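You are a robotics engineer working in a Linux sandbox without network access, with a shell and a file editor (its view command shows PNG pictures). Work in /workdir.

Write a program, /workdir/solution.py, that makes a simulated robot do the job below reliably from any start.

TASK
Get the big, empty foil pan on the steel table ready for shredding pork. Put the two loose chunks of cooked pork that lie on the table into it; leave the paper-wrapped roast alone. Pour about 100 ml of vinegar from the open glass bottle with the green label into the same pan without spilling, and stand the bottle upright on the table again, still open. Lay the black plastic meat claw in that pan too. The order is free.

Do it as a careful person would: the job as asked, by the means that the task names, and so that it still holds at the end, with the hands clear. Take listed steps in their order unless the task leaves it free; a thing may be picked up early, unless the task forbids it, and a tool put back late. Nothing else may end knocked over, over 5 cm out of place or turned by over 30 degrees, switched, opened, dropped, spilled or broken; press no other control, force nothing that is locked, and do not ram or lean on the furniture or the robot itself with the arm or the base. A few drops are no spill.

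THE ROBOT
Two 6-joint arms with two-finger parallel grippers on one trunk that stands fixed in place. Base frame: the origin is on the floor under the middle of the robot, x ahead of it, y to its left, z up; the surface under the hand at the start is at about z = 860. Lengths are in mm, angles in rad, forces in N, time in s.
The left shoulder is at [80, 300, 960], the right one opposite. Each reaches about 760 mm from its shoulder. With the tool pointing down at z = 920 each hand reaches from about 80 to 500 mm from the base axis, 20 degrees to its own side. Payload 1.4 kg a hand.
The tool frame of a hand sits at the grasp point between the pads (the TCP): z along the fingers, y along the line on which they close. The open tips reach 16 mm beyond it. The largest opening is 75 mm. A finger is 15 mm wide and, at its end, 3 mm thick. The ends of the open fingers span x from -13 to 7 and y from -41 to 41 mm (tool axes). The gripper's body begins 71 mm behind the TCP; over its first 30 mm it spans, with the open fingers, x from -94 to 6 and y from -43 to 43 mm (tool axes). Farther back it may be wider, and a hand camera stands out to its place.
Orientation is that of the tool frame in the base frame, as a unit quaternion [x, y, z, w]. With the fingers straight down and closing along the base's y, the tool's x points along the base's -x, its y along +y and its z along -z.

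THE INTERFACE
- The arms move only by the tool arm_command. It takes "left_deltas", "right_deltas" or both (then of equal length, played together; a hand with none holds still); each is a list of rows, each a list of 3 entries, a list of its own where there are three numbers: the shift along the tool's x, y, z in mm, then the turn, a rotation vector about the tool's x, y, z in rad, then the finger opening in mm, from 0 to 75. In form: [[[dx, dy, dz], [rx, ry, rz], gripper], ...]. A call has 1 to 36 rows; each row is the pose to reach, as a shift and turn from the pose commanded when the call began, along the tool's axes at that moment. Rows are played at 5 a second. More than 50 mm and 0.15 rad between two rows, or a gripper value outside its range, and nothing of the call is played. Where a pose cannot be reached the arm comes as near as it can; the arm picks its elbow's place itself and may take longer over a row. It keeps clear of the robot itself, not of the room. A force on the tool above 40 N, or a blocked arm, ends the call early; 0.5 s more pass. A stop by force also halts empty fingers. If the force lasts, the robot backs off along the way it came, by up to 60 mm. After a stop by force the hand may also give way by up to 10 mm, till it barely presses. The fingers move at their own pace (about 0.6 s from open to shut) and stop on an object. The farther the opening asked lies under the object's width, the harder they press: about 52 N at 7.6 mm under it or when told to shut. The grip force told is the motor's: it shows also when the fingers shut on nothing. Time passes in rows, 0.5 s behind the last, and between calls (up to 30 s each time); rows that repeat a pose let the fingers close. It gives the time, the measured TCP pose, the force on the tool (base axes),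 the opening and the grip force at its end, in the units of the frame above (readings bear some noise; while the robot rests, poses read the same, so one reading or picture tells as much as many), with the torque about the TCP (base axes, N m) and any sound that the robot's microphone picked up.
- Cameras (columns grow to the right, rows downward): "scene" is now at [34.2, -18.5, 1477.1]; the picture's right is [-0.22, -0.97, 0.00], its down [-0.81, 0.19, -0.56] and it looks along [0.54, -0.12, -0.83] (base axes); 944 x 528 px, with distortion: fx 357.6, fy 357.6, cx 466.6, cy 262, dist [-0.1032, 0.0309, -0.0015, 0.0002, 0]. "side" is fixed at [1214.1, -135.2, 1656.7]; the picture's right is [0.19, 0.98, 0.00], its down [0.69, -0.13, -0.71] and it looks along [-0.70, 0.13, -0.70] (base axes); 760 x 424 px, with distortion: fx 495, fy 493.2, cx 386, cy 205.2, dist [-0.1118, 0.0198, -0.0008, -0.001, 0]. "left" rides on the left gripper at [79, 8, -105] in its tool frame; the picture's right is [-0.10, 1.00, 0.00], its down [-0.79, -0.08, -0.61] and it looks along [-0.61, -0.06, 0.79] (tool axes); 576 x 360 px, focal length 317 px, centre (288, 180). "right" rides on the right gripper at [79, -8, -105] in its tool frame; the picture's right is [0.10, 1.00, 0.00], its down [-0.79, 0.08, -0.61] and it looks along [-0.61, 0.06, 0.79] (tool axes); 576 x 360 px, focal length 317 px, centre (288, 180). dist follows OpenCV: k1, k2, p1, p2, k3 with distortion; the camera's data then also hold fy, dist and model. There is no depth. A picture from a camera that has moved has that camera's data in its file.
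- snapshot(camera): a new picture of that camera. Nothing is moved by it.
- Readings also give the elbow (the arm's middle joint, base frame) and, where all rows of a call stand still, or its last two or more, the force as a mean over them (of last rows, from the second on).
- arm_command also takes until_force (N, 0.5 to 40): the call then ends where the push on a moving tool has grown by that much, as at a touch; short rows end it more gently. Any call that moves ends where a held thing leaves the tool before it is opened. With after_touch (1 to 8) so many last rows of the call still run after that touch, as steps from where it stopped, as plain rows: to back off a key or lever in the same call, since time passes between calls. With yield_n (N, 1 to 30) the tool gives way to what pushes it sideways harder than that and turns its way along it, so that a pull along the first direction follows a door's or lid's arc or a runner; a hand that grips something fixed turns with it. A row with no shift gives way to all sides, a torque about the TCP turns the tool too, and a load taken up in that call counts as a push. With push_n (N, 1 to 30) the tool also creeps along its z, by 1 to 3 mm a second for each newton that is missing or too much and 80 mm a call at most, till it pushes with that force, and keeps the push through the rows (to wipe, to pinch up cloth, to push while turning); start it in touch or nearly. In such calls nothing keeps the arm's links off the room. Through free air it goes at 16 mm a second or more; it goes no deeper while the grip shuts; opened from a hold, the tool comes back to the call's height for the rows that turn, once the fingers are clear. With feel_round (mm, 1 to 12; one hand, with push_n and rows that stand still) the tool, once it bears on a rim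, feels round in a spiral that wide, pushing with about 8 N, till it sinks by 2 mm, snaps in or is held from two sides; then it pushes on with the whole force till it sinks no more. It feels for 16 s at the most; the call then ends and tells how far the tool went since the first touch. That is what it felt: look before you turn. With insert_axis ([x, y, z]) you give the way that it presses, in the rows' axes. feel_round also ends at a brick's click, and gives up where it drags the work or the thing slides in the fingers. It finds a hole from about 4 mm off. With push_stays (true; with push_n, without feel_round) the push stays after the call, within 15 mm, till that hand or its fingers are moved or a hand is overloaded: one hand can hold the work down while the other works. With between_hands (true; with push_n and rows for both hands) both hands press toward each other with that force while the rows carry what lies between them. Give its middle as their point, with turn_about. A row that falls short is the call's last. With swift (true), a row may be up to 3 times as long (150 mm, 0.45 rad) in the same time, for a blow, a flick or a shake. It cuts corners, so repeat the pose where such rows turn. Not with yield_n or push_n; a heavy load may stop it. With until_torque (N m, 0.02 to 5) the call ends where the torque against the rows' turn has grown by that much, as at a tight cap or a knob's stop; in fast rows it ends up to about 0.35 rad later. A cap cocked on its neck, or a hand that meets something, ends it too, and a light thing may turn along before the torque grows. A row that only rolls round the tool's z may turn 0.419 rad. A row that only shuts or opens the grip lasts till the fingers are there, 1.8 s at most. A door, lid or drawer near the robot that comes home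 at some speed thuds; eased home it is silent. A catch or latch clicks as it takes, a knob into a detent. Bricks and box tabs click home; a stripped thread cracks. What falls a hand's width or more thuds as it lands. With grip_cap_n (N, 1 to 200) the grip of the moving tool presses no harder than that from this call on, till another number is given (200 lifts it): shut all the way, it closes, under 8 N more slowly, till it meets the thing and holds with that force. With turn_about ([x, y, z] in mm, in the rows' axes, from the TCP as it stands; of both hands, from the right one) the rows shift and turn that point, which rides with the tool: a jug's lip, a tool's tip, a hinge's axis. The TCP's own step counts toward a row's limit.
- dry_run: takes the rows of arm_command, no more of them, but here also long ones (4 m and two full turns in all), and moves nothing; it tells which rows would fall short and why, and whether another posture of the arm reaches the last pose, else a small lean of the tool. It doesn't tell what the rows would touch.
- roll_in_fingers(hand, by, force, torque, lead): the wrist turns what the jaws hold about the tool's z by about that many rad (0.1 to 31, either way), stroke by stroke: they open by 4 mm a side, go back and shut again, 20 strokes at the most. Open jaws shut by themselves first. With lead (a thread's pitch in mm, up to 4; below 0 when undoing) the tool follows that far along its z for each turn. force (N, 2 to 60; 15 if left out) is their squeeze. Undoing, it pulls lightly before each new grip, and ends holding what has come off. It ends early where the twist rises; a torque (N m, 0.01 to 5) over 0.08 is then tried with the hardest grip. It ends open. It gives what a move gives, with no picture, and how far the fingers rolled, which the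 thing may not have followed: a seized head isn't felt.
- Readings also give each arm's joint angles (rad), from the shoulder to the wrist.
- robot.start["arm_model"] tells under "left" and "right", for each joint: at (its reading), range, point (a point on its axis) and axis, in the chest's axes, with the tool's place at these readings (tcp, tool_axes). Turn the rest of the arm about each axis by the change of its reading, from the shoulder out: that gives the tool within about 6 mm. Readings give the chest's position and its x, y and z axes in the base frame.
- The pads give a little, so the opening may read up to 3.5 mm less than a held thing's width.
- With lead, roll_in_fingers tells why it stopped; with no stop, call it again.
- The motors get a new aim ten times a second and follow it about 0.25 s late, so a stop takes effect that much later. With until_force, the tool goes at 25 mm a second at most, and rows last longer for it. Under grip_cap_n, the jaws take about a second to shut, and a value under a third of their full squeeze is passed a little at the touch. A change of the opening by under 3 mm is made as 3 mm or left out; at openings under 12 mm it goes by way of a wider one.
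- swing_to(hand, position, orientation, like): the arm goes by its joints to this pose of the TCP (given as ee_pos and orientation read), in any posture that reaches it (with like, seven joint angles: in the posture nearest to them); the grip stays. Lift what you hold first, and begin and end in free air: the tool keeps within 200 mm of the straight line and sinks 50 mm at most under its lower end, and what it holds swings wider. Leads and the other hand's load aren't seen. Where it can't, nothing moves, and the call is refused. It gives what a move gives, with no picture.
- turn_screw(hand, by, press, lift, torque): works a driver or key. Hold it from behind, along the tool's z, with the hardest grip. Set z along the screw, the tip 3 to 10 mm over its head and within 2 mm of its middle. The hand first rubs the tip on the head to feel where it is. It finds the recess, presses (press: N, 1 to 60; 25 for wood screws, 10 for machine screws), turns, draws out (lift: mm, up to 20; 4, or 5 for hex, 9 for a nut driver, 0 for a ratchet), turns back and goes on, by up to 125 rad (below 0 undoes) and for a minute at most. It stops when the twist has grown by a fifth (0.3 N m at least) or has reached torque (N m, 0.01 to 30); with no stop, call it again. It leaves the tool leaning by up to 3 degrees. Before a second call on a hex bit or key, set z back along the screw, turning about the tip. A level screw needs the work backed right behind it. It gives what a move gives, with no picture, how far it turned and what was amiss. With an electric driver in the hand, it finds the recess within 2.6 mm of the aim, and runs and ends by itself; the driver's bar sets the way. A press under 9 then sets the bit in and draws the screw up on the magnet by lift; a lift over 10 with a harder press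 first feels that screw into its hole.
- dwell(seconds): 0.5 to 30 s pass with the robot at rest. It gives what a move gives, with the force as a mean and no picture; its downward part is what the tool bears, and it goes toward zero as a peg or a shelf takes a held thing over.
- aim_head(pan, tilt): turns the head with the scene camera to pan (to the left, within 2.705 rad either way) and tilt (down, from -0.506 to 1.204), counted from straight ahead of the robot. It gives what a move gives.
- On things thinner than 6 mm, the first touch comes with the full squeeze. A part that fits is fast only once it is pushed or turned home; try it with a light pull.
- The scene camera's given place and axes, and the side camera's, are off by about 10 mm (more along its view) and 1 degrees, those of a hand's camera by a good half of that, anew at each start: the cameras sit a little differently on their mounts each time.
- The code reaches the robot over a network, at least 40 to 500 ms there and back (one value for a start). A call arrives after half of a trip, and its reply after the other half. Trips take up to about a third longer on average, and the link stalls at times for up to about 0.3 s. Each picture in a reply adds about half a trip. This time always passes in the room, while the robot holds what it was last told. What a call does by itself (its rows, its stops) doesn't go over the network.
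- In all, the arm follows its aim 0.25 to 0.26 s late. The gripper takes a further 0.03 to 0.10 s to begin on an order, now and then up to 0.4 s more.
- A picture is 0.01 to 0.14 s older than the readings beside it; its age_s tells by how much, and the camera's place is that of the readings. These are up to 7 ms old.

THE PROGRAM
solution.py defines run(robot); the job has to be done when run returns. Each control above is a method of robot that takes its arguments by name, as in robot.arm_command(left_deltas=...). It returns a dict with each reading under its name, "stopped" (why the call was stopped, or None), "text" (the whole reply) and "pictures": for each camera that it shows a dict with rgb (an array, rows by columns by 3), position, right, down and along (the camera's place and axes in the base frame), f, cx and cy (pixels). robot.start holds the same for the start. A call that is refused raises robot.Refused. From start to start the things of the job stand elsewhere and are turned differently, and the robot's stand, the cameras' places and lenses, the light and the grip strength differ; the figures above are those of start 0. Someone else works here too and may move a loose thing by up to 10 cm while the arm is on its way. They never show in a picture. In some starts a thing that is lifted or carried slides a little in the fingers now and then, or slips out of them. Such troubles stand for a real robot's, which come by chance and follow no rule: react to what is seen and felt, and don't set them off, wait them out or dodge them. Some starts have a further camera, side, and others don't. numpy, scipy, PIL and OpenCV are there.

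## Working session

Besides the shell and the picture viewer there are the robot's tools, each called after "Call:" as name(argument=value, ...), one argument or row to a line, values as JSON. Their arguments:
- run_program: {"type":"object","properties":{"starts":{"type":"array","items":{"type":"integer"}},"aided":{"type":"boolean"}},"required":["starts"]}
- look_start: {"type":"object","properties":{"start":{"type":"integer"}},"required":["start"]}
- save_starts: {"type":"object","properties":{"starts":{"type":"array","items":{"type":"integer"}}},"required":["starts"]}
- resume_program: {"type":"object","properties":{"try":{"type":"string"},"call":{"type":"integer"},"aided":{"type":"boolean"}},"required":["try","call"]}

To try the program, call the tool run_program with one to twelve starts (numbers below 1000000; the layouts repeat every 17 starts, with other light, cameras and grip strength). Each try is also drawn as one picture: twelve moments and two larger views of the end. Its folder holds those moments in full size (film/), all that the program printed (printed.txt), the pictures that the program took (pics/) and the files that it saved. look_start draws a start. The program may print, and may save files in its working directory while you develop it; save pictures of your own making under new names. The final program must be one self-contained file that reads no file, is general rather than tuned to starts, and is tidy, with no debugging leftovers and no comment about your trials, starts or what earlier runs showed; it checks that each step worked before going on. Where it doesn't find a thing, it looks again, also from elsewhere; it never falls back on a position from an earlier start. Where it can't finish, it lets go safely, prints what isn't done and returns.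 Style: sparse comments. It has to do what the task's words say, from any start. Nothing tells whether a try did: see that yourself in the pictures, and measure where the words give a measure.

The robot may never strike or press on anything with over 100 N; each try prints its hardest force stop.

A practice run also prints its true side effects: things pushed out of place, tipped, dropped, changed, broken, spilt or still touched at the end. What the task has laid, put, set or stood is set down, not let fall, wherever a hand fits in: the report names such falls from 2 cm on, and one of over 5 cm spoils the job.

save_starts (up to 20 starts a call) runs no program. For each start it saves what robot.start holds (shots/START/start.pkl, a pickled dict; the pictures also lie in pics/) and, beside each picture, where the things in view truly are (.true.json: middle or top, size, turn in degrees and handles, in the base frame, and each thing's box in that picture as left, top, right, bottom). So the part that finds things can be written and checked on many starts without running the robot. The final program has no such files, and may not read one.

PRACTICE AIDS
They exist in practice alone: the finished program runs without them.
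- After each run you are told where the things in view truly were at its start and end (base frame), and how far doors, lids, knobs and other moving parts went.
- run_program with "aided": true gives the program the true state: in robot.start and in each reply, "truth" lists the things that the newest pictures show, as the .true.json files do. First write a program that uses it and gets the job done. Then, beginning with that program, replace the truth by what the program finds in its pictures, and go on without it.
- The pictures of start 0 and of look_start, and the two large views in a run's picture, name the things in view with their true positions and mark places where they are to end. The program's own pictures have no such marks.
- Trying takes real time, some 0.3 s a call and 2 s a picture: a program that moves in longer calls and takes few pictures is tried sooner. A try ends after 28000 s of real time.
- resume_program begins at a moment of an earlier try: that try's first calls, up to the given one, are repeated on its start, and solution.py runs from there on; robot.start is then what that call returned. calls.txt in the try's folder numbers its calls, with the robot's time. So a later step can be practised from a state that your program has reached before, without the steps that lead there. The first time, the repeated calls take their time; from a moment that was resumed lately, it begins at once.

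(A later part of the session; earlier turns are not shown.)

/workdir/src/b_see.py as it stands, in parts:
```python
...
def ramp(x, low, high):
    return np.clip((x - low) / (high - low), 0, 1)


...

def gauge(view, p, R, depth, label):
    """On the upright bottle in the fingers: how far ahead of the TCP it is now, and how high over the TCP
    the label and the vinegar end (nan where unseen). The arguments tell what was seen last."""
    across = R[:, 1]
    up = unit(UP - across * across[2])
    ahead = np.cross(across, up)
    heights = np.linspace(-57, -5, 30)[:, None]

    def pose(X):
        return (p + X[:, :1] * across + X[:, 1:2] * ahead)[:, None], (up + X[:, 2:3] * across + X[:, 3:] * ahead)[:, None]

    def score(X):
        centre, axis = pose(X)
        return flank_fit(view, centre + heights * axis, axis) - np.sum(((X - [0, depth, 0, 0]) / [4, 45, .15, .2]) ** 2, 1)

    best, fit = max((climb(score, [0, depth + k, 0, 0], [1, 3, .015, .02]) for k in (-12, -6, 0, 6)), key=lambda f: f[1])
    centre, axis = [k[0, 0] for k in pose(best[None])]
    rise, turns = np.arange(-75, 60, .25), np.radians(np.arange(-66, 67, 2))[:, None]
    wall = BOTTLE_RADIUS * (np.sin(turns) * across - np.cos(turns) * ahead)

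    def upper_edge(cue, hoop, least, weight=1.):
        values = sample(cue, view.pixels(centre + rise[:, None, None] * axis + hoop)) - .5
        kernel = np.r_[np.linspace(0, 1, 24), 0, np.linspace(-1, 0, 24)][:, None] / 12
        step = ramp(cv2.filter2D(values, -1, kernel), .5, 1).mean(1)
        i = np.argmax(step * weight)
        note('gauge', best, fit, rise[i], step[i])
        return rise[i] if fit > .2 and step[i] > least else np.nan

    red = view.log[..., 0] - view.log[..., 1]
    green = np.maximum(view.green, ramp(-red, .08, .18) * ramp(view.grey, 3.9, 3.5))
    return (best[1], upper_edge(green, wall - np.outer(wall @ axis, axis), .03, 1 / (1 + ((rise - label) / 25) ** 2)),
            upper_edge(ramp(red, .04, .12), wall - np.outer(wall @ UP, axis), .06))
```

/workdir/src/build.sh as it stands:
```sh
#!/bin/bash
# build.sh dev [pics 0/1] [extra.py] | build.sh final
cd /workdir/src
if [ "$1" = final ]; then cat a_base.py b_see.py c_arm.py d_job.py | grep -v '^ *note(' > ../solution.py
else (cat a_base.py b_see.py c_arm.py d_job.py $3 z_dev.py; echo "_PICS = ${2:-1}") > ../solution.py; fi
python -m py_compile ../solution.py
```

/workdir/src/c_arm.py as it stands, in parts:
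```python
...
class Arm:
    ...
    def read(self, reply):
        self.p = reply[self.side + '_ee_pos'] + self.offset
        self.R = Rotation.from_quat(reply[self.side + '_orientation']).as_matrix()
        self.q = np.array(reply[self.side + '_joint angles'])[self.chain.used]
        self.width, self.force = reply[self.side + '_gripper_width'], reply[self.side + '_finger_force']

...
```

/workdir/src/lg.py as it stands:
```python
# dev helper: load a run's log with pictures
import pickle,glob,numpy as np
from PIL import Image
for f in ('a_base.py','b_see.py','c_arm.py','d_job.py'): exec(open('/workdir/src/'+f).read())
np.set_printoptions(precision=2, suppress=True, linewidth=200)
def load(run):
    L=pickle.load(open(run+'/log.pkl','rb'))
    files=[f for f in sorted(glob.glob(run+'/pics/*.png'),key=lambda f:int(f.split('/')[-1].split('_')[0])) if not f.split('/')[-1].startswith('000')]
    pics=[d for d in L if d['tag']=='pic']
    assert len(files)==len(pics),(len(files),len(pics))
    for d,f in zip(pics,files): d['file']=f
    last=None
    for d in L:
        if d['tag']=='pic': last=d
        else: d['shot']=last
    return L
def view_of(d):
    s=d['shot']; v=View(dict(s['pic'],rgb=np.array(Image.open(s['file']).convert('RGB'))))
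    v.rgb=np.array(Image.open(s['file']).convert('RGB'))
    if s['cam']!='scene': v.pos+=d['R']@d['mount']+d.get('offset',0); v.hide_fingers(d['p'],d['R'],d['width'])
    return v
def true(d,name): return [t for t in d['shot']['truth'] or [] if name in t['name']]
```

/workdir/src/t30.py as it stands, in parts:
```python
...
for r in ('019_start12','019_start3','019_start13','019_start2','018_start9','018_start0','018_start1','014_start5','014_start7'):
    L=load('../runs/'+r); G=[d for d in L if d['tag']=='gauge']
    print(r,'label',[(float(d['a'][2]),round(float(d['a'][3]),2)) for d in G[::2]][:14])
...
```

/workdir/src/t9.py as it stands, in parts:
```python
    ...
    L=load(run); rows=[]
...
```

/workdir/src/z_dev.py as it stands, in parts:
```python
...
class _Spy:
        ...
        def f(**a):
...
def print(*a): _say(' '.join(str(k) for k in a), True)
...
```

View /workdir/dev/m.png

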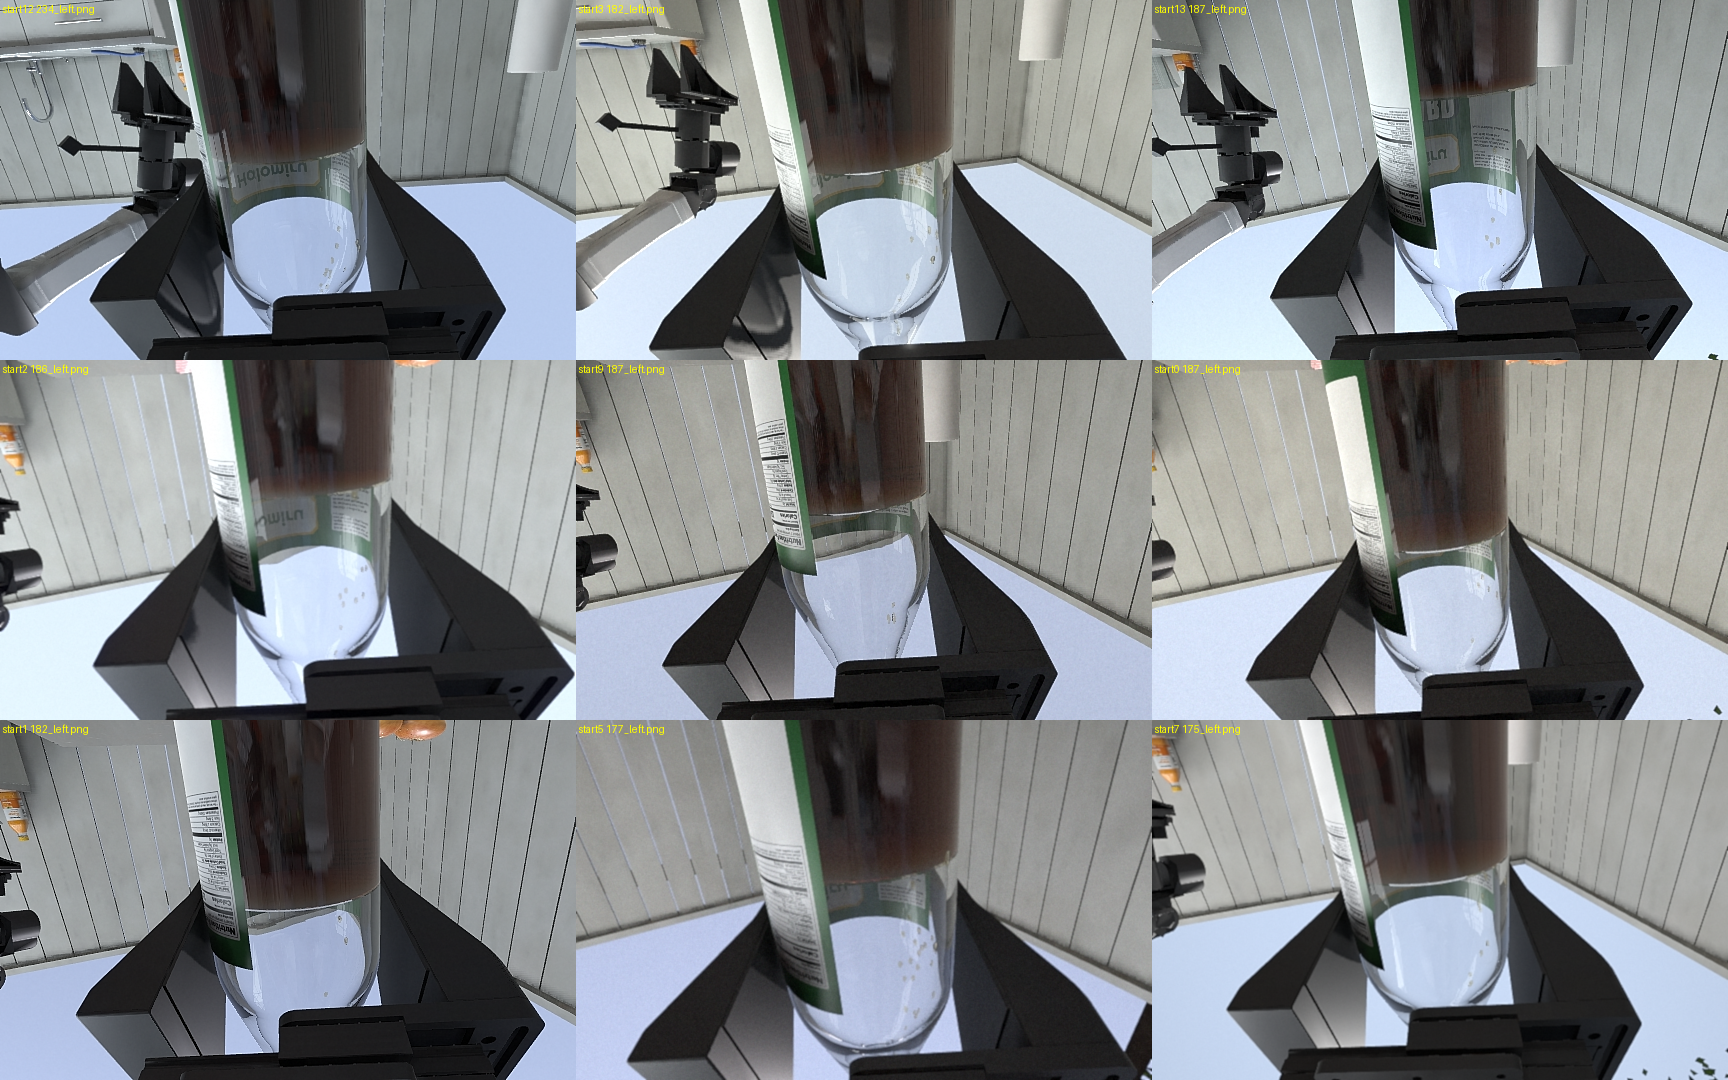

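```bash
cd /workdir/src && cat t9.py; cat > t31.py <<'EOF'
exec(open('lg.py').read())
import sys
N=[]
def note(*a,**k): N.append(a)
src=open('b_see.py').read(); g=src[src.index('def gauge'):]
V={'base':g,'72':g.replace('np.arange(-66, 67, 2)','np.arange(-72, 73, 2)'),
'72dark':g.replace('np.arange(-66, 67, 2)','np.arange(-72, 73, 2)').replace('ramp(-red, .08, .18) * ramp(view.grey, 3.9, 3.5)','ramp(-red, .03, .1) * ramp(view.grey, 3.9, 3.5)')}
for r in sys.argv[1:]:
    L=load('../runs/'+r); D=[d for d in L if d['tag'] in('full','sip','bottle lifted')][:9]
    for k,code in V.items():
        exec(code); s=''; depth,label=0,22
        for d in D:
            N.clear(); depth,l,su=gauge(view_of(d),d['p'],d['R'],depth,label); label=l if np.isfinite(l) else label
            s+=' %5.1f(%.2f)'%(N[0][3],N[0][4])
        print(r,k.ljust(7),s)
EOF
python t31.py 019_start12 018_start12 014_start7 019_start3 018_start9; python - <<'EOF'
from PIL import Image
Image.open('/workdir/runs/019_start12/pics/234_left.png').crop((170,130,290,290)).resize((720,960),Image.NEAREST).point(lambda v:255*(v/255)**.6).save('/workdir/dev/m.png')
EOF
```

```text
import sys
exec(open('lg.py').read())
G={}
def note(tag,*a): G['best']=a[0]; G['fit']=a[1]
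for run in sys.argv[1:]:
    L=load(run); rows=[]
    for d in [d for d in L if d['tag'] in('bottle shut','bottle lifted','full','sip','above stand')]:
        v=view_of(d); dep,a,b=gauge(v,d['p'],d['R'],*((0,22) if d['tag']=='bottle shut' else (dep,a if np.isfinite(a) else 22)))
        across=d['R'][:,1]; up=unit(UP-across*across[2]); ahead=np.cross(across,up)
        t=true(d,'condiment'); c=np.array(t[0]['centre'])-d['p'] if t else np.full(3,np.nan)
        rows.append([G['fit']*100,dep,dep-c@ahead,a,a-c@up,a-b])
    print(run)
    for n,r in zip(('fit','depth','-true','label','-true','diff'),np.array(rows).T): print('  %6s'%n,' '.join('%5.1f'%x for x in r))
019_start12 base      25.0(0.11)  24.8(0.08)  21.8(0.03)  22.0(0.02)  23.0(0.02)  22.8(0.03)  23.0(0.01)  23.0(0.02)
019_start12 72        25.0(0.10)  24.8(0.07)  21.8(0.03)  22.0(0.02)  23.0(0.02)  22.8(0.03)  23.0(0.00)  23.0(0.02)
019_start12 72dark    25.2(0.13)  25.0(0.12)  22.2(0.05)  22.8(0.04)  23.2(0.05)  23.0(0.06)  23.5(0.04)  23.0(0.05)
018_start12 base      21.8(0.06)  21.8(0.08)  19.8(0.05)  20.5(0.06)  20.2(0.06)  19.8(0.06)  20.0(0.06)  19.8(0.06)  19.8(0.06)
018_start12 72        21.8(0.06)  21.8(0.07)  19.8(0.05)  20.5(0.06)  20.2(0.06)  19.8(0.05)  20.0(0.06)  19.8(0.05)  19.8(0.05)
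018_start12 72dark    22.0(0.12)  21.8(0.09)  19.8(0.06)  20.8(0.08)  20.5(0.07)  20.0(0.06)  20.2(0.08)  20.0(0.07)  20.0(0.06)
014_start7 base      15.2(0.13)  13.2(0.12)  14.8(0.11)  14.8(0.11)  14.5(0.12)  15.0(0.12)  14.5(0.11)  14.0(0.11)
014_start7 72        15.2(0.12)  13.2(0.11)  14.8(0.11)  14.8(0.10)  14.5(0.11)  15.0(0.11)  14.5(0.10)  14.0(0.10)
014_start7 72dark    15.2(0.15)  13.5(0.12)  14.8(0.12)  14.5(0.12)  14.5(0.12)  15.0(0.12)  14.5(0.12)  13.8(0.11)
019_start3 base      19.0(0.17)  19.2(0.16)  19.2(0.17)  19.2(0.17)  19.5(0.18)  19.5(0.17)  19.5(0.17)
019_start3 72        19.0(0.15)  19.2(0.14)  19.2(0.16)  19.2(0.15)  19.5(0.16)  19.5(0.16)  19.5(0.16)
019_start3 72dark    19.0(0.19)  19.2(0.18)  19.2(0.17)  19.2(0.17)  19.5(0.18)  19.5(0.17)  19.5(0.18)
018_start9 base      17.0(0.29)  17.2(0.21)   9.2(0.21)   3.5(0.16)   3.5(0.17)   3.8(0.17)  -1.2(0.08)  24.2(0.26)  24.2(0.21)
018_start9 72        17.0(0.26)  17.2(0.20)   9.2(0.19)   3.5(0.15)   3.5(0.15)   3.8(0.16)  -1.2(0.07)  24.2(0.23)  24.2(0.19)
018_start9 72dark    17.0(0.25)  17.0(0.19)   9.2(0.21)   3.5(0.15)   3.8(0.16)   3.8(0.16)  -1.2(0.07)  24.2(0.24)  24.5(0.20)
```

View /workdir/dev/m.png

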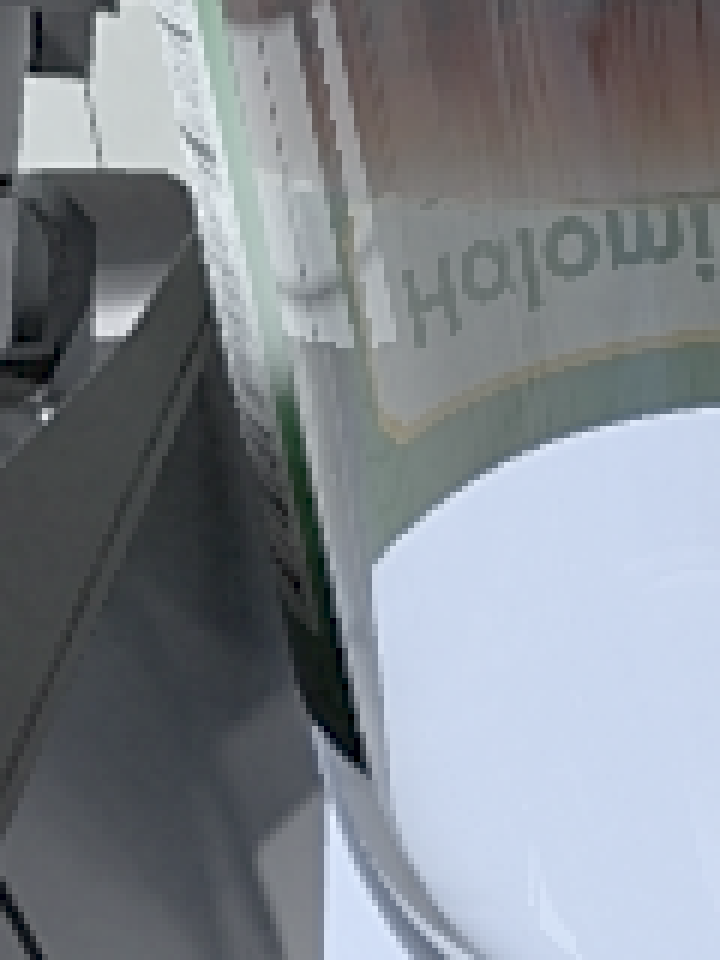

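```bash
cd /workdir/src && python - <<'EOF'
def sub(f,a,b,n=1):
    s=open(f).read(); assert s.count(a)==n,(f,a,s.count(a)); open(f,'w').write(s.replace(a,b))
sub('b_see.py','ramp(-red, .08, .18)','ramp(-red, .03, .1)')
sub('b_see.py','axis), .03, 1 /','axis), .02, 1 /')
EOF
./build.sh dev 1
```

```text
(no output)
```

Call:
run_program(
  starts=[4,6,11,15,22,26,46,3],
  aided=true,
)

```text
start 4: the program ran to its end; ended at 323 s after 171 calls; force stops 0; side effects: none; picture: runs/020_start4/film.png
truly, at the start (base frame, mm): piece of pork middle [436.0, -260.0, 885.0], turned 0.0 degrees; big foil pan middle [630.0, -10.0, 900.0], turned 0.0 degrees; piece of pork middle [432.0, -380.0, 887.0], turned 0.0 degrees; condiment bottle middle [550.0, 280.0, 976.0], turned 0.0 degrees; carving table top [800.0, 250.0, 860.0], turned 0.0 degrees; meat claw middle [632.0, -266.0, 871.0], turned 8.0 degrees; lid middle [420.0, 250.0, 869.0], turned 0.0 degrees; middle table drawer middle [511.0, 250.0, 719.0], slid to 0.0 (shut 0.0, open 380.0); right table drawer middle [511.0, -440.0, 719.0], slid to 0.0 (shut 0.0, open 380.0); kitchen scale tare button middle [614.0, -525.0, 879.0], slid to -0.0 (shut 0.0, open 2.0); kitchen scale middle [700.0, -470.0, 869.0], turned -90.0 degrees
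truly, at the end (base frame, mm): piece of pork middle [542.0, -31.0, 889.0], turned 3.0 degrees; big foil pan middle [634.0, -7.0, 900.0], turned 0.0 degrees; piece of pork middle [491.0, 58.0, 891.0], turned 103.0 degrees; condiment bottle middle [551.0, 278.0, 976.0], turned 0.0 degrees; carving table top [800.0, 250.0, 860.0], turned 0.0 degrees; meat claw middle [676.0, -4.0, 875.0], turned 3.0 degrees; lid middle [420.0, 250.0, 869.0], turned 0.0 degrees; right table drawer middle [511.0, -440.0, 719.0], slid to 0.0 (shut 0.0, open 380.0); kitchen scale tare button middle [614.0, -525.0, 879.0], slid to -0.0 (shut 0.0, open 2.0)
truly, parts that move: middle table drawer slides from 0 (shut) to 380 (open) mm: 0 at the start, 0 to 0 on the way, 0 at the end; right table drawer slides from 0 (shut) to 380 (open) mm: 0 at the start, 0 to 0 on the way, 0 at the end; kitchen scale tare button slides from 0 (shut) to 2 (open) mm: -0 at the start, -0 to -0 on the way, -0 at the end
Done, with 102 ml of vinegar.

start 6: the program ran to its end; ended at 294 s after 177 calls; force stops 0; side effects: none; picture: runs/020_start6/film.png
truly, at the start (base frame, mm): piece of pork middle [436.0, -260.0, 885.0], turned 0.0 degrees; big foil pan middle [630.0, -10.0, 900.0], turned 0.0 degrees; piece of pork middle [432.0, -380.0, 887.0], turned 0.0 degrees; condiment bottle middle [550.0, 280.0, 976.0], turned 0.0 degrees; carving table top [800.0, 250.0, 860.0], turned 0.0 degrees; meat claw middle [632.0, -266.0, 871.0], turned 8.0 degrees; lid middle [420.0, 250.0, 869.0], turned 0.0 degrees; middle table drawer middle [511.0, 250.0, 719.0], slid to 0.0 (shut 0.0, open 380.0); right table drawer middle [511.0, -440.0, 719.0], slid to 0.0 (shut 0.0,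 open 380.0); kitchen scale tare button middle [614.0, -525.0, 879.0], slid to -0.0 (shut 0.0, open 2.0); kitchen scale middle [700.0, -470.0, 869.0], turned -90.0 degrees
truly, at the end (base frame, mm): piece of pork middle [485.0, -27.0, 889.0], turned 8.0 degrees; big foil pan middle [628.0, -11.0, 900.0], turned 0.0 degrees; piece of pork middle [464.0, 76.0, 891.0], turned 100.0 degrees; condiment bottle middle [549.0, 280.0, 977.0], turned 0.0 degrees; carving table top [800.0, 250.0, 860.0], turned 0.0 degrees; meat claw middle [628.0, 6.0, 875.0], turned 6.0 degrees; lid middle [420.0, 250.0, 869.0], turned 0.0 degrees; right table drawer middle [511.0, -440.0, 719.0], slid to 0.0 (shut 0.0, open 380.0); kitchen scale tare button middle [614.0, -525.0, 879.0], slid to -0.0 (shut 0.0, open 2.0)
truly, parts that move: middle table drawer slides from 0 (shut) to 380 (open) mm: 0 at the start, 0 to 0 on the way, 0 at the end; right table drawer slides from 0 (shut) to 380 (open) mm: 0 at the start, 0 to 0 on the way, 0 at the end; kitchen scale tare button slides from 0 (shut) to 2 (open) mm: -0 at the start, -0 to -0 on the way, -0 at the end
Done, with 95 ml of vinegar.

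start 11: the program ran to its end; ended at 273 s after 162 calls; force stops 0; side effects: none; picture: runs/020_start11/film.png
truly, at the start (base frame, mm): piece of pork middle [436.0, -260.0, 885.0], turned 0.0 degrees; big foil pan middle [630.0, -10.0, 900.0], turned 0.0 degrees; piece of pork middle [432.0, -380.0, 887.0], turned 0.0 degrees; condiment bottle middle [550.0, 280.0, 976.0], turned 0.0 degrees; carving table top [800.0, 250.0, 860.0], turned 0.0 degrees; meat claw middle [632.0, -266.0, 871.0], turned 8.0 degrees; lid middle [420.0, 250.0, 869.0], turned 0.0 degrees; middle table drawer middle [511.0, 250.0, 719.0], slid to 0.0 (shut 0.0, open 380.0); right table drawer middle [511.0, -440.0, 719.0], slid to 0.0 (shut 0.0, open 380.0); kitchen scale tare button middle [614.0, -525.0, 879.0], slid to -0.0 (shut 0.0, open 2.0); kitchen scale middle [700.0, -470.0, 869.0], turned -90.0 degrees
truly, at the end (base frame, mm): piece of pork middle [451.0, 61.0, 889.0], turned -6.0 degrees; big foil pan middle [630.0, -10.0, 900.0], turned 0.0 degrees; piece of pork middle [442.0, -46.0, 891.0], turned 6.0 degrees; condiment bottle middle [550.0, 278.0, 976.0], turned 0.0 degrees; carving table top [800.0, 250.0, 860.0], turned 0.0 degrees; meat claw middle [589.0, -10.0, 875.0], turned 8.0 degrees; lid middle [420.0, 250.0, 869.0], turned 0.0 degrees; right table drawer middle [511.0, -440.0, 719.0], slid to 0.0 (shut 0.0, open 380.0); kitchen scale tare button middle [614.0, -525.0, 879.0], slid to -0.0 (shut 0.0, open 2.0)
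truly, parts that move: middle table drawer slides from 0 (shut) to 380 (open) mm: 0 at the start, 0 to 0 on the way, 0 at the end; right table drawer slides from 0 (shut) to 380 (open) mm: 0 at the start, 0 to 0 on the way, 0 at the end; kitchen scale tare button slides from 0 (shut) to 2 (open) mm: -0 at the start, -0 to -0 on the way, -0 at the end
Done, with 100 ml of vinegar.

start 15: the program ran to its end; ended at 336 s after 217 calls; force stops 0; side effects: none; picture: runs/020_start15/film.png
truly, at the start (base frame, mm): piece of pork middle [436.0, -260.0, 885.0], turned 0.0 degrees; big foil pan middle [630.0, -10.0, 900.0], turned 0.0 degrees; piece of pork middle [432.0, -380.0, 887.0], turned 0.0 degrees; condiment bottle middle [550.0, 280.0, 976.0], turned 0.0 degrees; carving table top [800.0, 250.0, 860.0], turned 0.0 degrees; meat claw middle [632.0, -266.0, 871.0], turned 8.0 degrees; lid middle [420.0, 250.0, 869.0], turned 0.0 degrees; middle table drawer middle [511.0, 250.0, 719.0], slid to 0.0 (shut 0.0, open 380.0); right table drawer middle [511.0, -440.0, 719.0], slid to 0.0 (shut 0.0, open 380.0); kitchen scale tare button middle [614.0, -525.0, 879.0], slid to -0.0 (shut 0.0, open 2.0); kitchen scale middle [700.0, -470.0, 869.0], turned -90.0 degrees
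truly, at the end (base frame, mm): piece of pork middle [464.0, -67.0, 889.0], turned 2.0 degrees; big foil pan middle [623.0, -5.0, 900.0], turned 1.0 degrees; piece of pork middle [448.0, 33.0, 891.0], turned 101.0 degrees; condiment bottle middle [552.0, 279.0, 976.0], turned -5.0 degrees; carving table top [800.0, 250.0, 860.0], turned 0.0 degrees; meat claw middle [594.0, -30.0, 875.0], turned 3.0 degrees; lid middle [420.0, 250.0, 869.0], turned 0.0 degrees; right table drawer middle [511.0, -440.0, 719.0], slid to 0.0 (shut 0.0, open 380.0); kitchen scale tare button middle [614.0, -525.0, 879.0], slid to -0.0 (shut 0.0, open 2.0)
truly, parts that move: middle table drawer slides from 0 (shut) to 380 (open) mm: 0 at the start, 0 to 0 on the way, 0 at the end; right table drawer slides from 0 (shut) to 380 (open) mm: 0 at the start, 0 to 0 on the way, 0 at the end; kitchen scale tare button slides from 0 (shut) to 2 (open) mm: -0 at the start, -0 to -0 on the way, -0 at the end
Setback: stopped in row 9 (right hand): the held thing left the tool; the commanded pose is now the measured one
Setback: stopped in row 12 (right hand): the held thing left the tool; the commanded pose is now the measured one
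Done, with 99 ml of vinegar.

start 22: the program ran to its end; ended at 277 s after 170 calls; force stops 0; side effects: none; picture: runs/020_start22/film.png
truly, at the start (base frame, mm): piece of pork middle [436.0, -160.0, 885.0], turned 0.0 degrees; big foil pan middle [630.0, 90.0, 900.0], turned 0.0 degrees; piece of pork middle [432.0, -280.0, 887.0], turned 0.0 degrees; condiment bottle middle [550.0, 380.0, 976.0], turned 0.0 degrees; carving table top [800.0, 350.0, 860.0], turned 0.0 degrees; meat claw middle [632.0, -166.0, 871.0], turned 8.0 degrees; lid middle [420.0, 350.0, 869.0], turned 0.0 degrees; middle table drawer middle [511.0, 350.0, 719.0], slid to 0.0 (shut 0.0, open 380.0); right table drawer middle [511.0, -340.0, 719.0], slid to 0.0 (shut 0.0, open 380.0); kitchen scale tare button middle [614.0, -425.0, 879.0], slid to -0.0 (shut 0.0, open 2.0); kitchen scale middle [700.0, -370.0, 869.0], turned -90.0 degrees
truly, at the end (base frame, mm): piece of pork middle [467.0, 44.0, 889.0], turned 5.0 degrees; big foil pan middle [628.0, 90.0, 900.0], turned 1.0 degrees; piece of pork middle [469.0, 139.0, 891.0], turned 74.0 degrees; condiment bottle middle [553.0, 378.0, 977.0], turned 4.0 degrees; carving table top [800.0, 350.0, 860.0], turned 0.0 degrees; meat claw middle [641.0, 110.0, 875.0], turned 25.0 degrees; lid middle [420.0, 350.0, 869.0], turned 0.0 degrees; kitchen scale tare button middle [614.0, -425.0, 879.0], slid to -0.0 (shut 0.0, open 2.0)
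truly, parts that move: middle table drawer slides from 0 (shut) to 380 (open) mm: 0 at the start, 0 to 0 on the way, 0 at the end; right table drawer slides from 0 (shut) to 380 (open) mm: 0 at the start, 0 to 0 on the way, 0 at the end; kitchen scale tare button slides from 0 (shut) to 2 (open) mm: -0 at the start, -0 to -0 on the way, -0 at the end
Done, with 94 ml of vinegar.

start 26: the program ran to its end; ended at 290 s after 179 calls; force stops 0; side effects: none; picture: runs/020_start26/film.png
truly, at the start (base frame, mm): piece of pork middle [436.0, -160.0, 885.0], turned 0.0 degrees; big foil pan middle [630.0, 90.0, 900.0], turned 0.0 degrees; piece of pork middle [432.0, -280.0, 887.0], turned 0.0 degrees; condiment bottle middle [550.0, 380.0, 976.0], turned 0.0 degrees; carving table top [800.0, 350.0, 860.0], turned 0.0 degrees; meat claw middle [632.0, -166.0, 871.0], turned 8.0 degrees; lid middle [420.0, 350.0, 869.0], turned 0.0 degrees; middle table drawer middle [511.0, 350.0, 719.0], slid to 0.0 (shut 0.0, open 380.0); right table drawer middle [511.0, -340.0, 719.0], slid to 0.0 (shut 0.0, open 380.0); kitchen scale middle [700.0, -370.0, 869.0], turned -90.0 degrees
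truly, at the end (base frame, mm): piece of pork middle [470.0, 32.0, 889.0], turned 86.0 degrees; big foil pan middle [630.0, 91.0, 900.0], turned 1.0 degrees; piece of pork middle [467.0, 125.0, 891.0], turned 3.0 degrees; condiment bottle middle [550.0, 380.0, 976.0], turned 1.0 degrees; carving table top [800.0, 350.0, 860.0], turned 0.0 degrees; meat claw middle [615.0, 97.0, 875.0], turned 24.0 degrees; lid middle [420.0, 350.0, 869.0], turned 0.0 degrees; kitchen scale tare button middle [614.0, -425.0, 879.0], slid to -0.0 (shut 0.0, open 2.0)
truly, parts that move: middle table drawer slides from 0 (shut) to 380 (open) mm: 0 at the start, 0 to 0 on the way, 0 at the end; right table drawer slides from 0 (shut) to 380 (open) mm: 0 at the start, 0 to 0 on the way, 0 at the end; kitchen scale tare button slides from 0 (shut) to 2 (open) mm: -0 at the start, -0 to -0 on the way, -0 at the end
Done, with 98 ml of vinegar.

start 46: the program ran to its end; ended at 290 s after 162 calls; force stops 0; side effects: none; picture: runs/020_start46/film.png
truly, at the start (base frame, mm): piece of pork middle [436.0, -360.0, 885.0], turned 0.0 degrees; big foil pan middle [630.0, -110.0, 900.0], turned 0.0 degrees; piece of pork middle [432.0, -480.0, 887.0], turned 0.0 degrees; condiment bottle middle [550.0, 180.0, 976.0], turned 0.0 degrees; carving table top [800.0, 150.0, 860.0], turned 0.0 degrees; meat claw middle [632.0, -366.0, 871.0], turned 8.0 degrees; lid middle [420.0, 150.0, 869.0], turned 0.0 degrees; middle table drawer middle [511.0, 150.0, 719.0], slid to 0.0 (shut 0.0, open 380.0); right table drawer middle [511.0, -540.0, 719.0], slid to 0.0 (shut 0.0, open 380.0); kitchen scale tare button middle [614.0, -625.0, 879.0], slid to -0.0 (shut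 0.0, open 2.0)
truly, at the end (base frame, mm): piece of pork middle [492.0, -157.0, 889.0], turned 8.0 degrees; big foil pan middle [626.0, -110.0, 900.0], turned 0.0 degrees; piece of pork middle [481.0, -76.0, 891.0], turned 101.0 degrees; condiment bottle middle [551.0, 179.0, 976.0], turned 0.0 degrees; carving table top [800.0, 150.0, 860.0], turned 0.0 degrees; meat claw middle [618.0, -117.0, 875.0], turned 8.0 degrees; lid middle [420.0, 150.0, 869.0], turned 0.0 degrees; right table drawer middle [511.0, -540.0, 719.0], slid to 0.0 (shut 0.0, open 380.0)
truly, parts that move: middle table drawer slides from 0 (shut) to 380 (open) mm: 0 at the start, 0 to 0 on the way, 0 at the end; right table drawer slides from 0 (shut) to 380 (open) mm: 0 at the start, 0 to 0 on the way, 0 at the end; kitchen scale tare button slides from 0 (shut) to 2 (open) mm: -0 at the start, -0 to -0 on the way, -0 at the end
Done, with 97 ml of vinegar.

start 3: the program ran to its end; ended at 301 s after 187 calls; force stops 0; side effects: none; picture: runs/020_start3/film.png
truly, at the start (base frame, mm): piece of pork middle [436.0, -260.0, 885.0], turned 0.0 degrees; big foil pan middle [630.0, -10.0, 900.0], turned 0.0 degrees; piece of pork middle [432.0, -380.0, 887.0], turned 0.0 degrees; condiment bottle middle [550.0, 280.0, 976.0], turned 0.0 degrees; carving table top [800.0, 250.0, 860.0], turned 0.0 degrees; meat claw middle [632.0, -266.0, 871.0], turned 8.0 degrees; lid middle [420.0, 250.0, 869.0], turned 0.0 degrees; middle table drawer middle [511.0, 250.0, 719.0], slid to 0.0 (shut 0.0, open 380.0); right table drawer middle [511.0, -440.0, 719.0], slid to 0.0 (shut 0.0, open 380.0); kitchen scale tare button middle [614.0, -525.0, 879.0], slid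 to -0.0 (shut 0.0, open 2.0); kitchen scale middle [700.0, -470.0, 869.0], turned -90.0 degrees
truly, at the end (base frame, mm): piece of pork middle [483.0, 50.0, 889.0], turned 82.0 degrees; big foil pan middle [628.0, -10.0, 900.0], turned 0.0 degrees; piece of pork middle [481.0, -58.0, 891.0], turned 89.0 degrees; condiment bottle middle [553.0, 278.0, 976.0], turned -1.0 degrees; carving table top [800.0, 250.0, 860.0], turned 0.0 degrees; meat claw middle [618.0, -20.0, 875.0], turned 5.0 degrees; lid middle [420.0, 250.0, 869.0], turned 0.0 degrees; right table drawer middle [511.0, -440.0, 719.0], slid to 0.0 (shut 0.0, open 380.0); kitchen scale tare button middle [614.0, -525.0, 879.0], slid to -0.0 (shut 0.0, open 2.0)
truly, parts that move: middle table drawer slides from 0 (shut) to 380 (open) mm: 0 at the start, 0 to 0 on the way, 0 at the end; right table drawer slides from 0 (shut) to 380 (open) mm: 0 at the start, 0 to 0 on the way, 0 at the end; kitchen scale tare button slides from 0 (shut) to 2 (open) mm: -0 at the start, -0 to -0 on the way, -0 at the end
Setback: the pork is not where it was
Done, with 100 ml of vinegar.
```

```bash
cd /workdir/src && cat > t32.py <<'EOF'
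exec(open('lg.py').read())
import sys
for r in sorted(glob.glob('../runs/'+sys.argv[1]+'_*')):
    L=load(r); s=r[8:]+':'
    for d in L:
        if d['tag']=='pick': s+='\n   '+d['a'][0][0]
        if d['tag']=='down': s+=' off%.0f down%s'%(d['offset'][2],(d['p']-d['goal'][0]).round().astype(int))
        if d['tag']=='shut':
            s+=' w%.0f'%d['width']
        if d['tag']=='placed':
            s+=' placed%s'%((d['p']-d['goal'][0]).round().astype(int)); pl=d
        if d['tag']=='open' and d['shot']['truth']:
            for e in (pl,d):
                T=[t for t in e['shot']['truth'] if 'pork' in t['name'] or 'claw' in t['name']]
                t=min(T,key=lambda t:np.linalg.norm(np.array((t.get('handles') or [t['centre']])[0][:2])-d['goal'][0][:2]))
                s+=' z%d t%d'%(t['centre'][2],t['tilt'])
            pan=true(d,'pan')[0]; c=np.array((t.get('handles') or [t['centre']])[0][:2])
            s+=' err%s in pan %s pan%s'%((c-d['goal'][0][:2]).round().astype(int),(c-pan['centre'][:2]).astype(int),pan['centre'][:2])
    print(s)
EOF
python t32.py 020; python - <<'EOF'
exec(open('lg.py').read())
L=load('../runs/020_start4'); d=[d for d in L if d['tag']=='survey'][-1]
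print([t for t in d['shot']['truth'] if 'pan' in t['name'] or 'bottle' in t['name']])
EOF
grep -v "gauge\|bottle\|tilted\|sink\|height" ../runs/020_start15/notes.txt | cut -c1-170 | head -50
```

```text
020_start11:
   claw off6 down[-1  0  5] w21 placed[4 0 4] z876 t1 z875 t0 err[6 0] in pan [-85  -6] pan[630.0, -10.0]
   pork off6 down[ 0  0 -1] w55 placed[-3 -1  1] z890 t4 z889 t0 err[9 3] in pan [-179   71] pan[630.0, -10.0]
   pork off6 down[0 0 0] w54 placed[0 0 5] z892 t3 z891 t0 err[-2  4] in pan [-188  -36] pan[630.0, -10.0]
020_start15:
   claw off4 down[6 0 9] w21
   claw off3 down[ 0 -1  4] w21 placed[0 2 3] z876 t1 z875 t0 err[ 0 -1] in pan [-78 -25] pan[628.0, -9.0]
   pork off3 down[ 0 -1  1] w53 placed[-1 -1  4] z889 t0 z889 t0 err[14  1] in pan [-162  -59] pan[628.0, -9.0]
   pork off3 down[ 1  0 -1] w54
   pork off3 down[ 0  0 -2] w54 placed[-2 -1  1] z895 t10 z891 t0 err[-3  7] in pan [-175   39] pan[624.0, -5.0]
020_start22:
   claw off5 down[-2  0  8] w21 placed[ 1 -1  1] z886 t12 z875 t0 err[9 0] in pan [-31  -1] pan[632.0, 92.0]
   pork off5 down[0 0 0] w54 placed[ 4 10 18] z906 t34 z891 t0 err[5 7] in pan [-154   53] pan[628.0, 90.0]
   pork off5 down[2 0 1] w55 placed[0 1 4] z894 t10 z889 t0 err[8 5] in pan [-161  -46] pan[628.0, 90.0]
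020_start26:
   claw off-3 down[0 0 6] w21 placed[3 3 4] z880 t6 z875 t0 err[12 -6] in pan [-58 -14] pan[632.0, 93.0]
   pork off-3 down[-1  0 -1] w54 placed[0 0 0] z897 t13 z891 t0 err[ 3 -6] in pan [-161   36] pan[630.0, 91.0]
   pork off-3 down[0 0 1] w54 placed[-2 -1  0] z898 t12 z889 t0 err[3 8] in pan [-160  -59] pan[630.0, 91.0]
020_start3:
   claw off10 down[-4  0  8] w22 placed[3 1 4] z875 t0 z875 t0 err[1 4] in pan [-57 -14] pan[630.0, -10.0]
   pork
   pork off10 down[1 0 1] w54 placed[-2  1  4] z893 t6 z891 t0 err[-5  5] in pan [-147  -48] pan[628.0, -10.0]
   pork off10 down[1 1 1] w56 placed[1 0 4] z893 t11 z889 t0 err[-2 18] in pan [-143   61] pan[628.0, -10.0]
020_start4:
   claw off1 down[-2 -2  7] w21 placed[5 3 2] z881 t6 z875 t0 err[11 -4] in pan [-6  1] pan[636.0, -7.0]
   pork off1 down[2 1 2] w53 placed[0 2 8] z903 t14 z889 t0 err[14  4] in pan [-91 -24] pan[634.0, -7.0]
   pork off1 down[0 1 0] w55 placed[0 1 3] z898 t18 z891 t0 err[ 3 -1] in pan [-138   69] pan[634.0, -7.0]
020_start46:
   claw off4 down[ 1 -1  4] w21 placed[1 0 3] z875 t1 z875 t0 err[ 1 -3] in pan [-55 -14] pan[626.0, -110.0]
   pork off4 down[0 0 0] w57 placed[-1 -1  5] z889 t1 z889 t0 err[9 1] in pan [-134  -47] pan[626.0, -110.0]
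   pork off4 down[1 0 0] w54 placed[-1 -1  4] z893 t6 z891 t0 err[-1 -2] in pan [-145   34] pan[626.0, -110.0]
020_start6:
   claw off2 down[-1 -1  4] w21 placed[-1  0  1] z880 t5 z875 t0 err[ 3 -6] in pan [-48  12] pan[630.0, -10.0]
   pork off2 down[-1  0  0] w54 placed[-3 -1 -1] z901 t19 z889 t0 err[16  4] in pan [-143  -16] pan[628.0, -11.0]
   pork off2 down[-1 -1  0] w54 placed[-2 -1  2] z899 t17 z891 t0 err[0 1] in pan [-162   89] pan[628.0, -11.0]
[{'name': 'big foil pan', 'centre': [634.0, -7.0, 900.0], 'size': [530.0, 330.0, 80.0], 'yaw': 0.0, 'tilt': 0, 'foot_top_z': [860.0, 940.0]}, {'name': 'condiment bottle', 'centre': [551.0, 278.0, 976.0], 'size': [66.0, 66.0, 233.0], 'yaw': 0.0, 'tilt': 0, 'foot_top_z': [860.0, 1093.0]}]
#8 t11 plans [[14.600 claw] [15.700 pork] [16.000 pork]]
#8 t11 place 9.951 [claw(466,-34 y13 s0.46)]
#8 t11 pick claw(561,-276 y6 s0.46)
#10 t17 spot claw(561,-276 y6 s0.46) [claw(584,-261 y4 s0.46)] | p[ 547.9 -256.5  995.3] e[-1.6 -2.2  2.7] r[-0.4 -0.4  0.2] w43.9 f0 load0.000
#13 t20 spot claw(584,-261 y4 s0.46) [claw(586,-271 y6 s0.42)] | p[ 574.3 -259.6  924.6] e[ 0.4  1.5 -0.4] r[ 0.  -0.1 -0.1] w43.9 f0 load0.000
#16 t22 spot claw(586,-271 y6 s0.42) [claw(587,-268 y4 s0.39)] | p[ 576.8 -271.5  923.9] e[ 0.4 -0.   0.6] r[ 0.2 -0.  -0.3] w43.9 f0 load0.000
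#22 t29 down  | p[ 593.  -268.   888.4] e[5.8 0.5 9.4] r[ 0.2 -1.6 -0.1] w43.9 f0 load0.000
#24 t32 shut  | p[ 588.8 -267.6  882.2] e[1.5 0.9 3.2] r[-0.1 -0.5  0.1] w21.3 f17 load0.000
#25 TEXT stopped in row 9 (right hand): the held thing left the tool; the commanded pose is now the measured one []
Setback: stopped in row 9 (right hand): the held thing left the tool; the commanded pose is now the measured one
#31 t44 plans [[14.500 claw] [15.700 pork] [16.000 pork]]
#31 t44 place 9.929 [claw(466,-34 y6 s0.44)]
#31 t44 pick claw(558,-270 y0 s0.44)
#33 t50 spot claw(558,-270 y0 s0.44) [claw(582,-258 y0 s0.45)] | p[ 548.  -250.2  988.1] e[-0.8 -1.8 -0.6] r[-0.4  0.1  0.4] w44.2 f0 load0.000
#36 t53 spot claw(582,-258 y0 s0.45) [claw(586,-266 y2 s0.43)] | p[ 572.7 -258.7  924.3] e[ 0.5 -0.6 -0.6] r[-0.  -0.  -0.2] w44.2 f0 load0.000
#41 t57 spot claw(586,-266 y2 s0.43) [claw(586,-264 y0 s0.39)] | p[ 576.2 -267.1  921.6] e[ 0.2  0.1 -0.6] r[0.1 0.2 0.1] w44.2 f0 load0.000
#45 t62 down  | p[ 585.4 -264.9  883.3] e[-0.1 -1.1  4.3] r[-0.  -0.  -0.3] w44.2 f0 load0.000
#47 t65 shut  | p[ 585.  -264.4  881.1] e[-0.5 -0.6  2.1] r[ 0.   0.1 -0.2] w21.3 f16 load0.000
#49 t69 lifted  | p[ 586.8 -264.   999.3] e[  1.8   0.4 -16.8] r[-0.   1.4 -0.1] w21.3 f17 load0.150
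#51 t70 pan [pan(610,-21 y0 s0.69)]
#51 t70 place 39.431 [claw(550,-33 y1 s0.39) pork(466,-70 y6 s0.40) pork(465,26 y101 s0.45)]
#51 t70 release 0 0 0 [549.9  -33.34 881.12]
#55 t81 placed  | p[550.3 -31.5 884.9] e[0.4 1.8 2.8] r[ 0.8  0.  -0.2] w21.3 f17 load0.050
#57 t83 open  | p[554.5 -30.4 886.9] e[4.6 2.9 4.8] r[ 1.2 -0.8 -0.1] w39.3 f0 load0.050
#62 t92 plans [[15.700 pork] [16.000 pork]]
#62 t92 place 19.240 [pork(451,27 y-5 s0.40)]
#62 t92 pick pork(405,-268 y6 s0.40)
#65 t98 spot pork(405,-268 y6 s0.40) [pork(419,-260 y3 s0.38) pork(384,-341 y84 s0.28)] | p[ 373.8 -270.6  998.9] e[ 0.9  0.2 -1.1] r[-0.2  0.   0.1] w74.9 f0 load0.000
#68 t100 spot pork(419,-260 y3 s0.38) [pork(421,-260 y7 s0.49)] | p[ 408.8 -259.7  940.4] e[ 0.4  0.4 -1.6] r[0.  0.1 0. ] w74.9 f0 load0.000
#72 t103 spot pork(421,-260 y7 s0.49) [pork(421,-263 y-1 s0.51)] | p[ 412.1 -261.4  943. ] e[ 1.6 -0.2  1. ] r[ 0.2  0.1 -0. ] w74.9 f0 load0.000
#75 t106 down  | p[ 421.2 -263.3  891.3] e[ 0.3 -0.7  1.3] r[ 0.2  0.1 -0.2] w74.9 f0 load0.000
#77 t109 shut  | p[ 421.  -263.3  890. ] e[ 0.1 -0.7  0. ] r[ 0.4  0.1 -0.4] w53.3 f8 load0.000
#79 t113 lifted  | p[ 420.  -263.5 1022.1] e[-1.  -0.2 -2.9] r[ 0.3  0.6 -0.5] w53.3 f8 load0.150
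#81 t115 pan [pan(608,-20 y0 s0.74)]
#81 t115 place 39.622 [pork(452,-69 y0 s0.51) pork(451,27 y103 s0.45)]
#81 t115 release 0 0 0 [451.74 -68.67 890.02]
#85 t123 placed  | p[450.8 -70.  894.8] e[-0.9 -1.3  3.8] r[ 0.2  0.5 -0.5] w53.3 f8 load0.050
#87 t125 open  | p[451.  -70.5 895.1] e[-0.7 -1.8  4.1] r[ 0.2  0.5 -0.6] w71.2 f0 load0.050
#92 t133 plans [[15.700 pork]]
#92 t133 place 23.633 [pork(452,15 y101 s0.45)]
#92 t133 pick pork(422,-395 y6 s0.45)
#94 t138 spot pork(422,-395 y6 s0.45) [pork(433,-379 y6 s0.42)] | p[ 388.9 -394.9  997.1] e[-1.8  0.4 -2.9] r[-0.3  0.4 -0.7] w74.9 f0 load0.000
#96 t140 spot pork(433,-379 y6 s0.42) [pork(433,-379 y6 s0.52)] | p[ 422.9 -375.3  943.3] e[1.1 0.9 1.3] r[-0.1 -0.3  0.1] w74.9 f0 load0.000
#98 t141 spot pork(433,-379 y6 s0.52) [pork(433,-379 y0 s0.52)] | p[ 422.8 -375.3  943.3] e[0.5 1.1 1.3] r[-0.1 -0.3  0.3] w74.9 f0 load0.000
#104 t147 down  | p[ 433.6 -379.7  889.2] e[ 0.8 -0.5 -0.8] r[-0.1 -0.1 -0.2] w74.9 f0 load0.000
#106 t150 shut  | p[ 432.1 -379.5  887.1] e[-0.7 -0.3 -2.9] r[ 0.3  0.1 -0.3] w53.8 f8 load0.000
#107 TEXT stopped in row 12 (right hand): the held thing left the tool; the commanded pose is now the measured one []
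Setback: stopped in row 12 (right hand): the held thing left the tool; the commanded pose is now the measured one
#114 t164 plans [[15.700 pork]]
#114 t164 place 24.003 [pork(452,15 y103 s0.45)]
```

View /workdir/runs/020_start15/film.png

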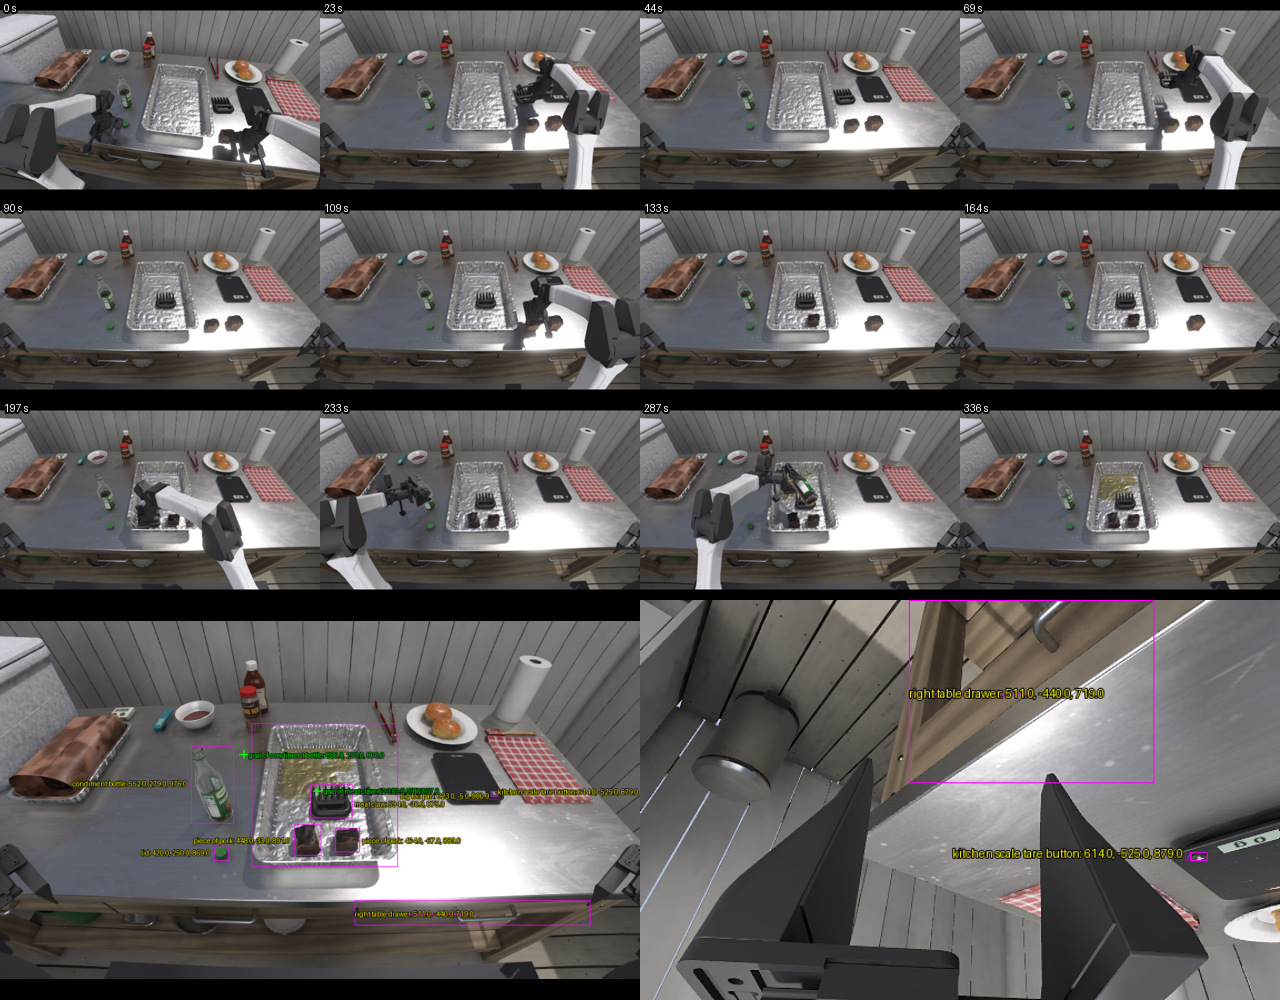

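```bash
cd /workdir/src && cat > t33.py <<'EOF'
exec(open('lg.py').read())
import re
A=[]
for r in sorted(glob.glob('../runs/019_*')+glob.glob('../runs/02*')+glob.glob('../runs/018_*')):
    L=load(r); txt=open(r+'/notes.txt').read()
    for d in L:
        if d['tag']=='pick': head=d['a'][0]
        if d['tag']=='down': disc=(d['goal'][0]-head[1])[:2]
        if d['tag']=='pan': pan=np.array(re.search(r'#%d t\d+ pan \[pan\((-?\d+),(-?\d+)'%d['n'],txt).groups(),float); tp=np.array(true(d,'pan')[0]['centre'][:2])
        if d['tag']=='shut':
            T=[t for t in d['shot']['truth'] if 'pork' in t['name'] or 'claw' in t['name']]
        if d['tag']=='open' and d['shot']['truth']:
            T=[t for t in d['shot']['truth'] if 'pork' in t['name'] or 'claw' in t['name']]
            t=min(T,key=lambda t:np.linalg.norm(np.array((t.get('handles') or [t['centre']])[0][:2])-d['goal'][0][:2]))
            c=np.array((t.get('handles') or [t['centre']])[0][:2])
            A.append(np.r_[int(t['size'][0]),disc,(c-tp)-(d['goal'][0][:2]-pan)])
A=np.array(A)
for k in (132,65,55):
    B=A[A[:,0]==k]; print(k,len(B),'disc',B[:,1:3].mean(0),B[:,1:3].std(0),'err',B[:,3:].mean(0),B[:,3:].std(0),'err+disc',(B[:,3:]+B[:,1:3]).mean(0),(B[:,3:]+B[:,1:3]).std(0),'.7',(B[:,3:]+.7*B[:,1:3]).mean(0),(B[:,3:]+.7*B[:,1:3]).std(0))
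EOF
python t33.py
```

```text
132 17 disc [11.54 -6.32] [10.72 15.29] err [3.75 1.97] [17.57 10.04] err+disc [15.29 -4.36] [12.65  8.88] .7 [11.83 -2.46] [13.44  6.02]
65 17 disc [ 3.4  -8.92] [ 8.39 15.28] err [9.09 7.82] [18.01 10.13] err+disc [12.49 -1.1 ] [11.79 12.02] .7 [11.47  1.58] [13.41  9.1 ]
55 17 disc [-2.32 -4.88] [ 8.39 19.25] err [-4.36  3.94] [10.56 13.21] err+disc [-6.68 -0.95] [ 7.37 17.01] .7 [-5.98  0.52] [ 7.53 13.3 ]
```

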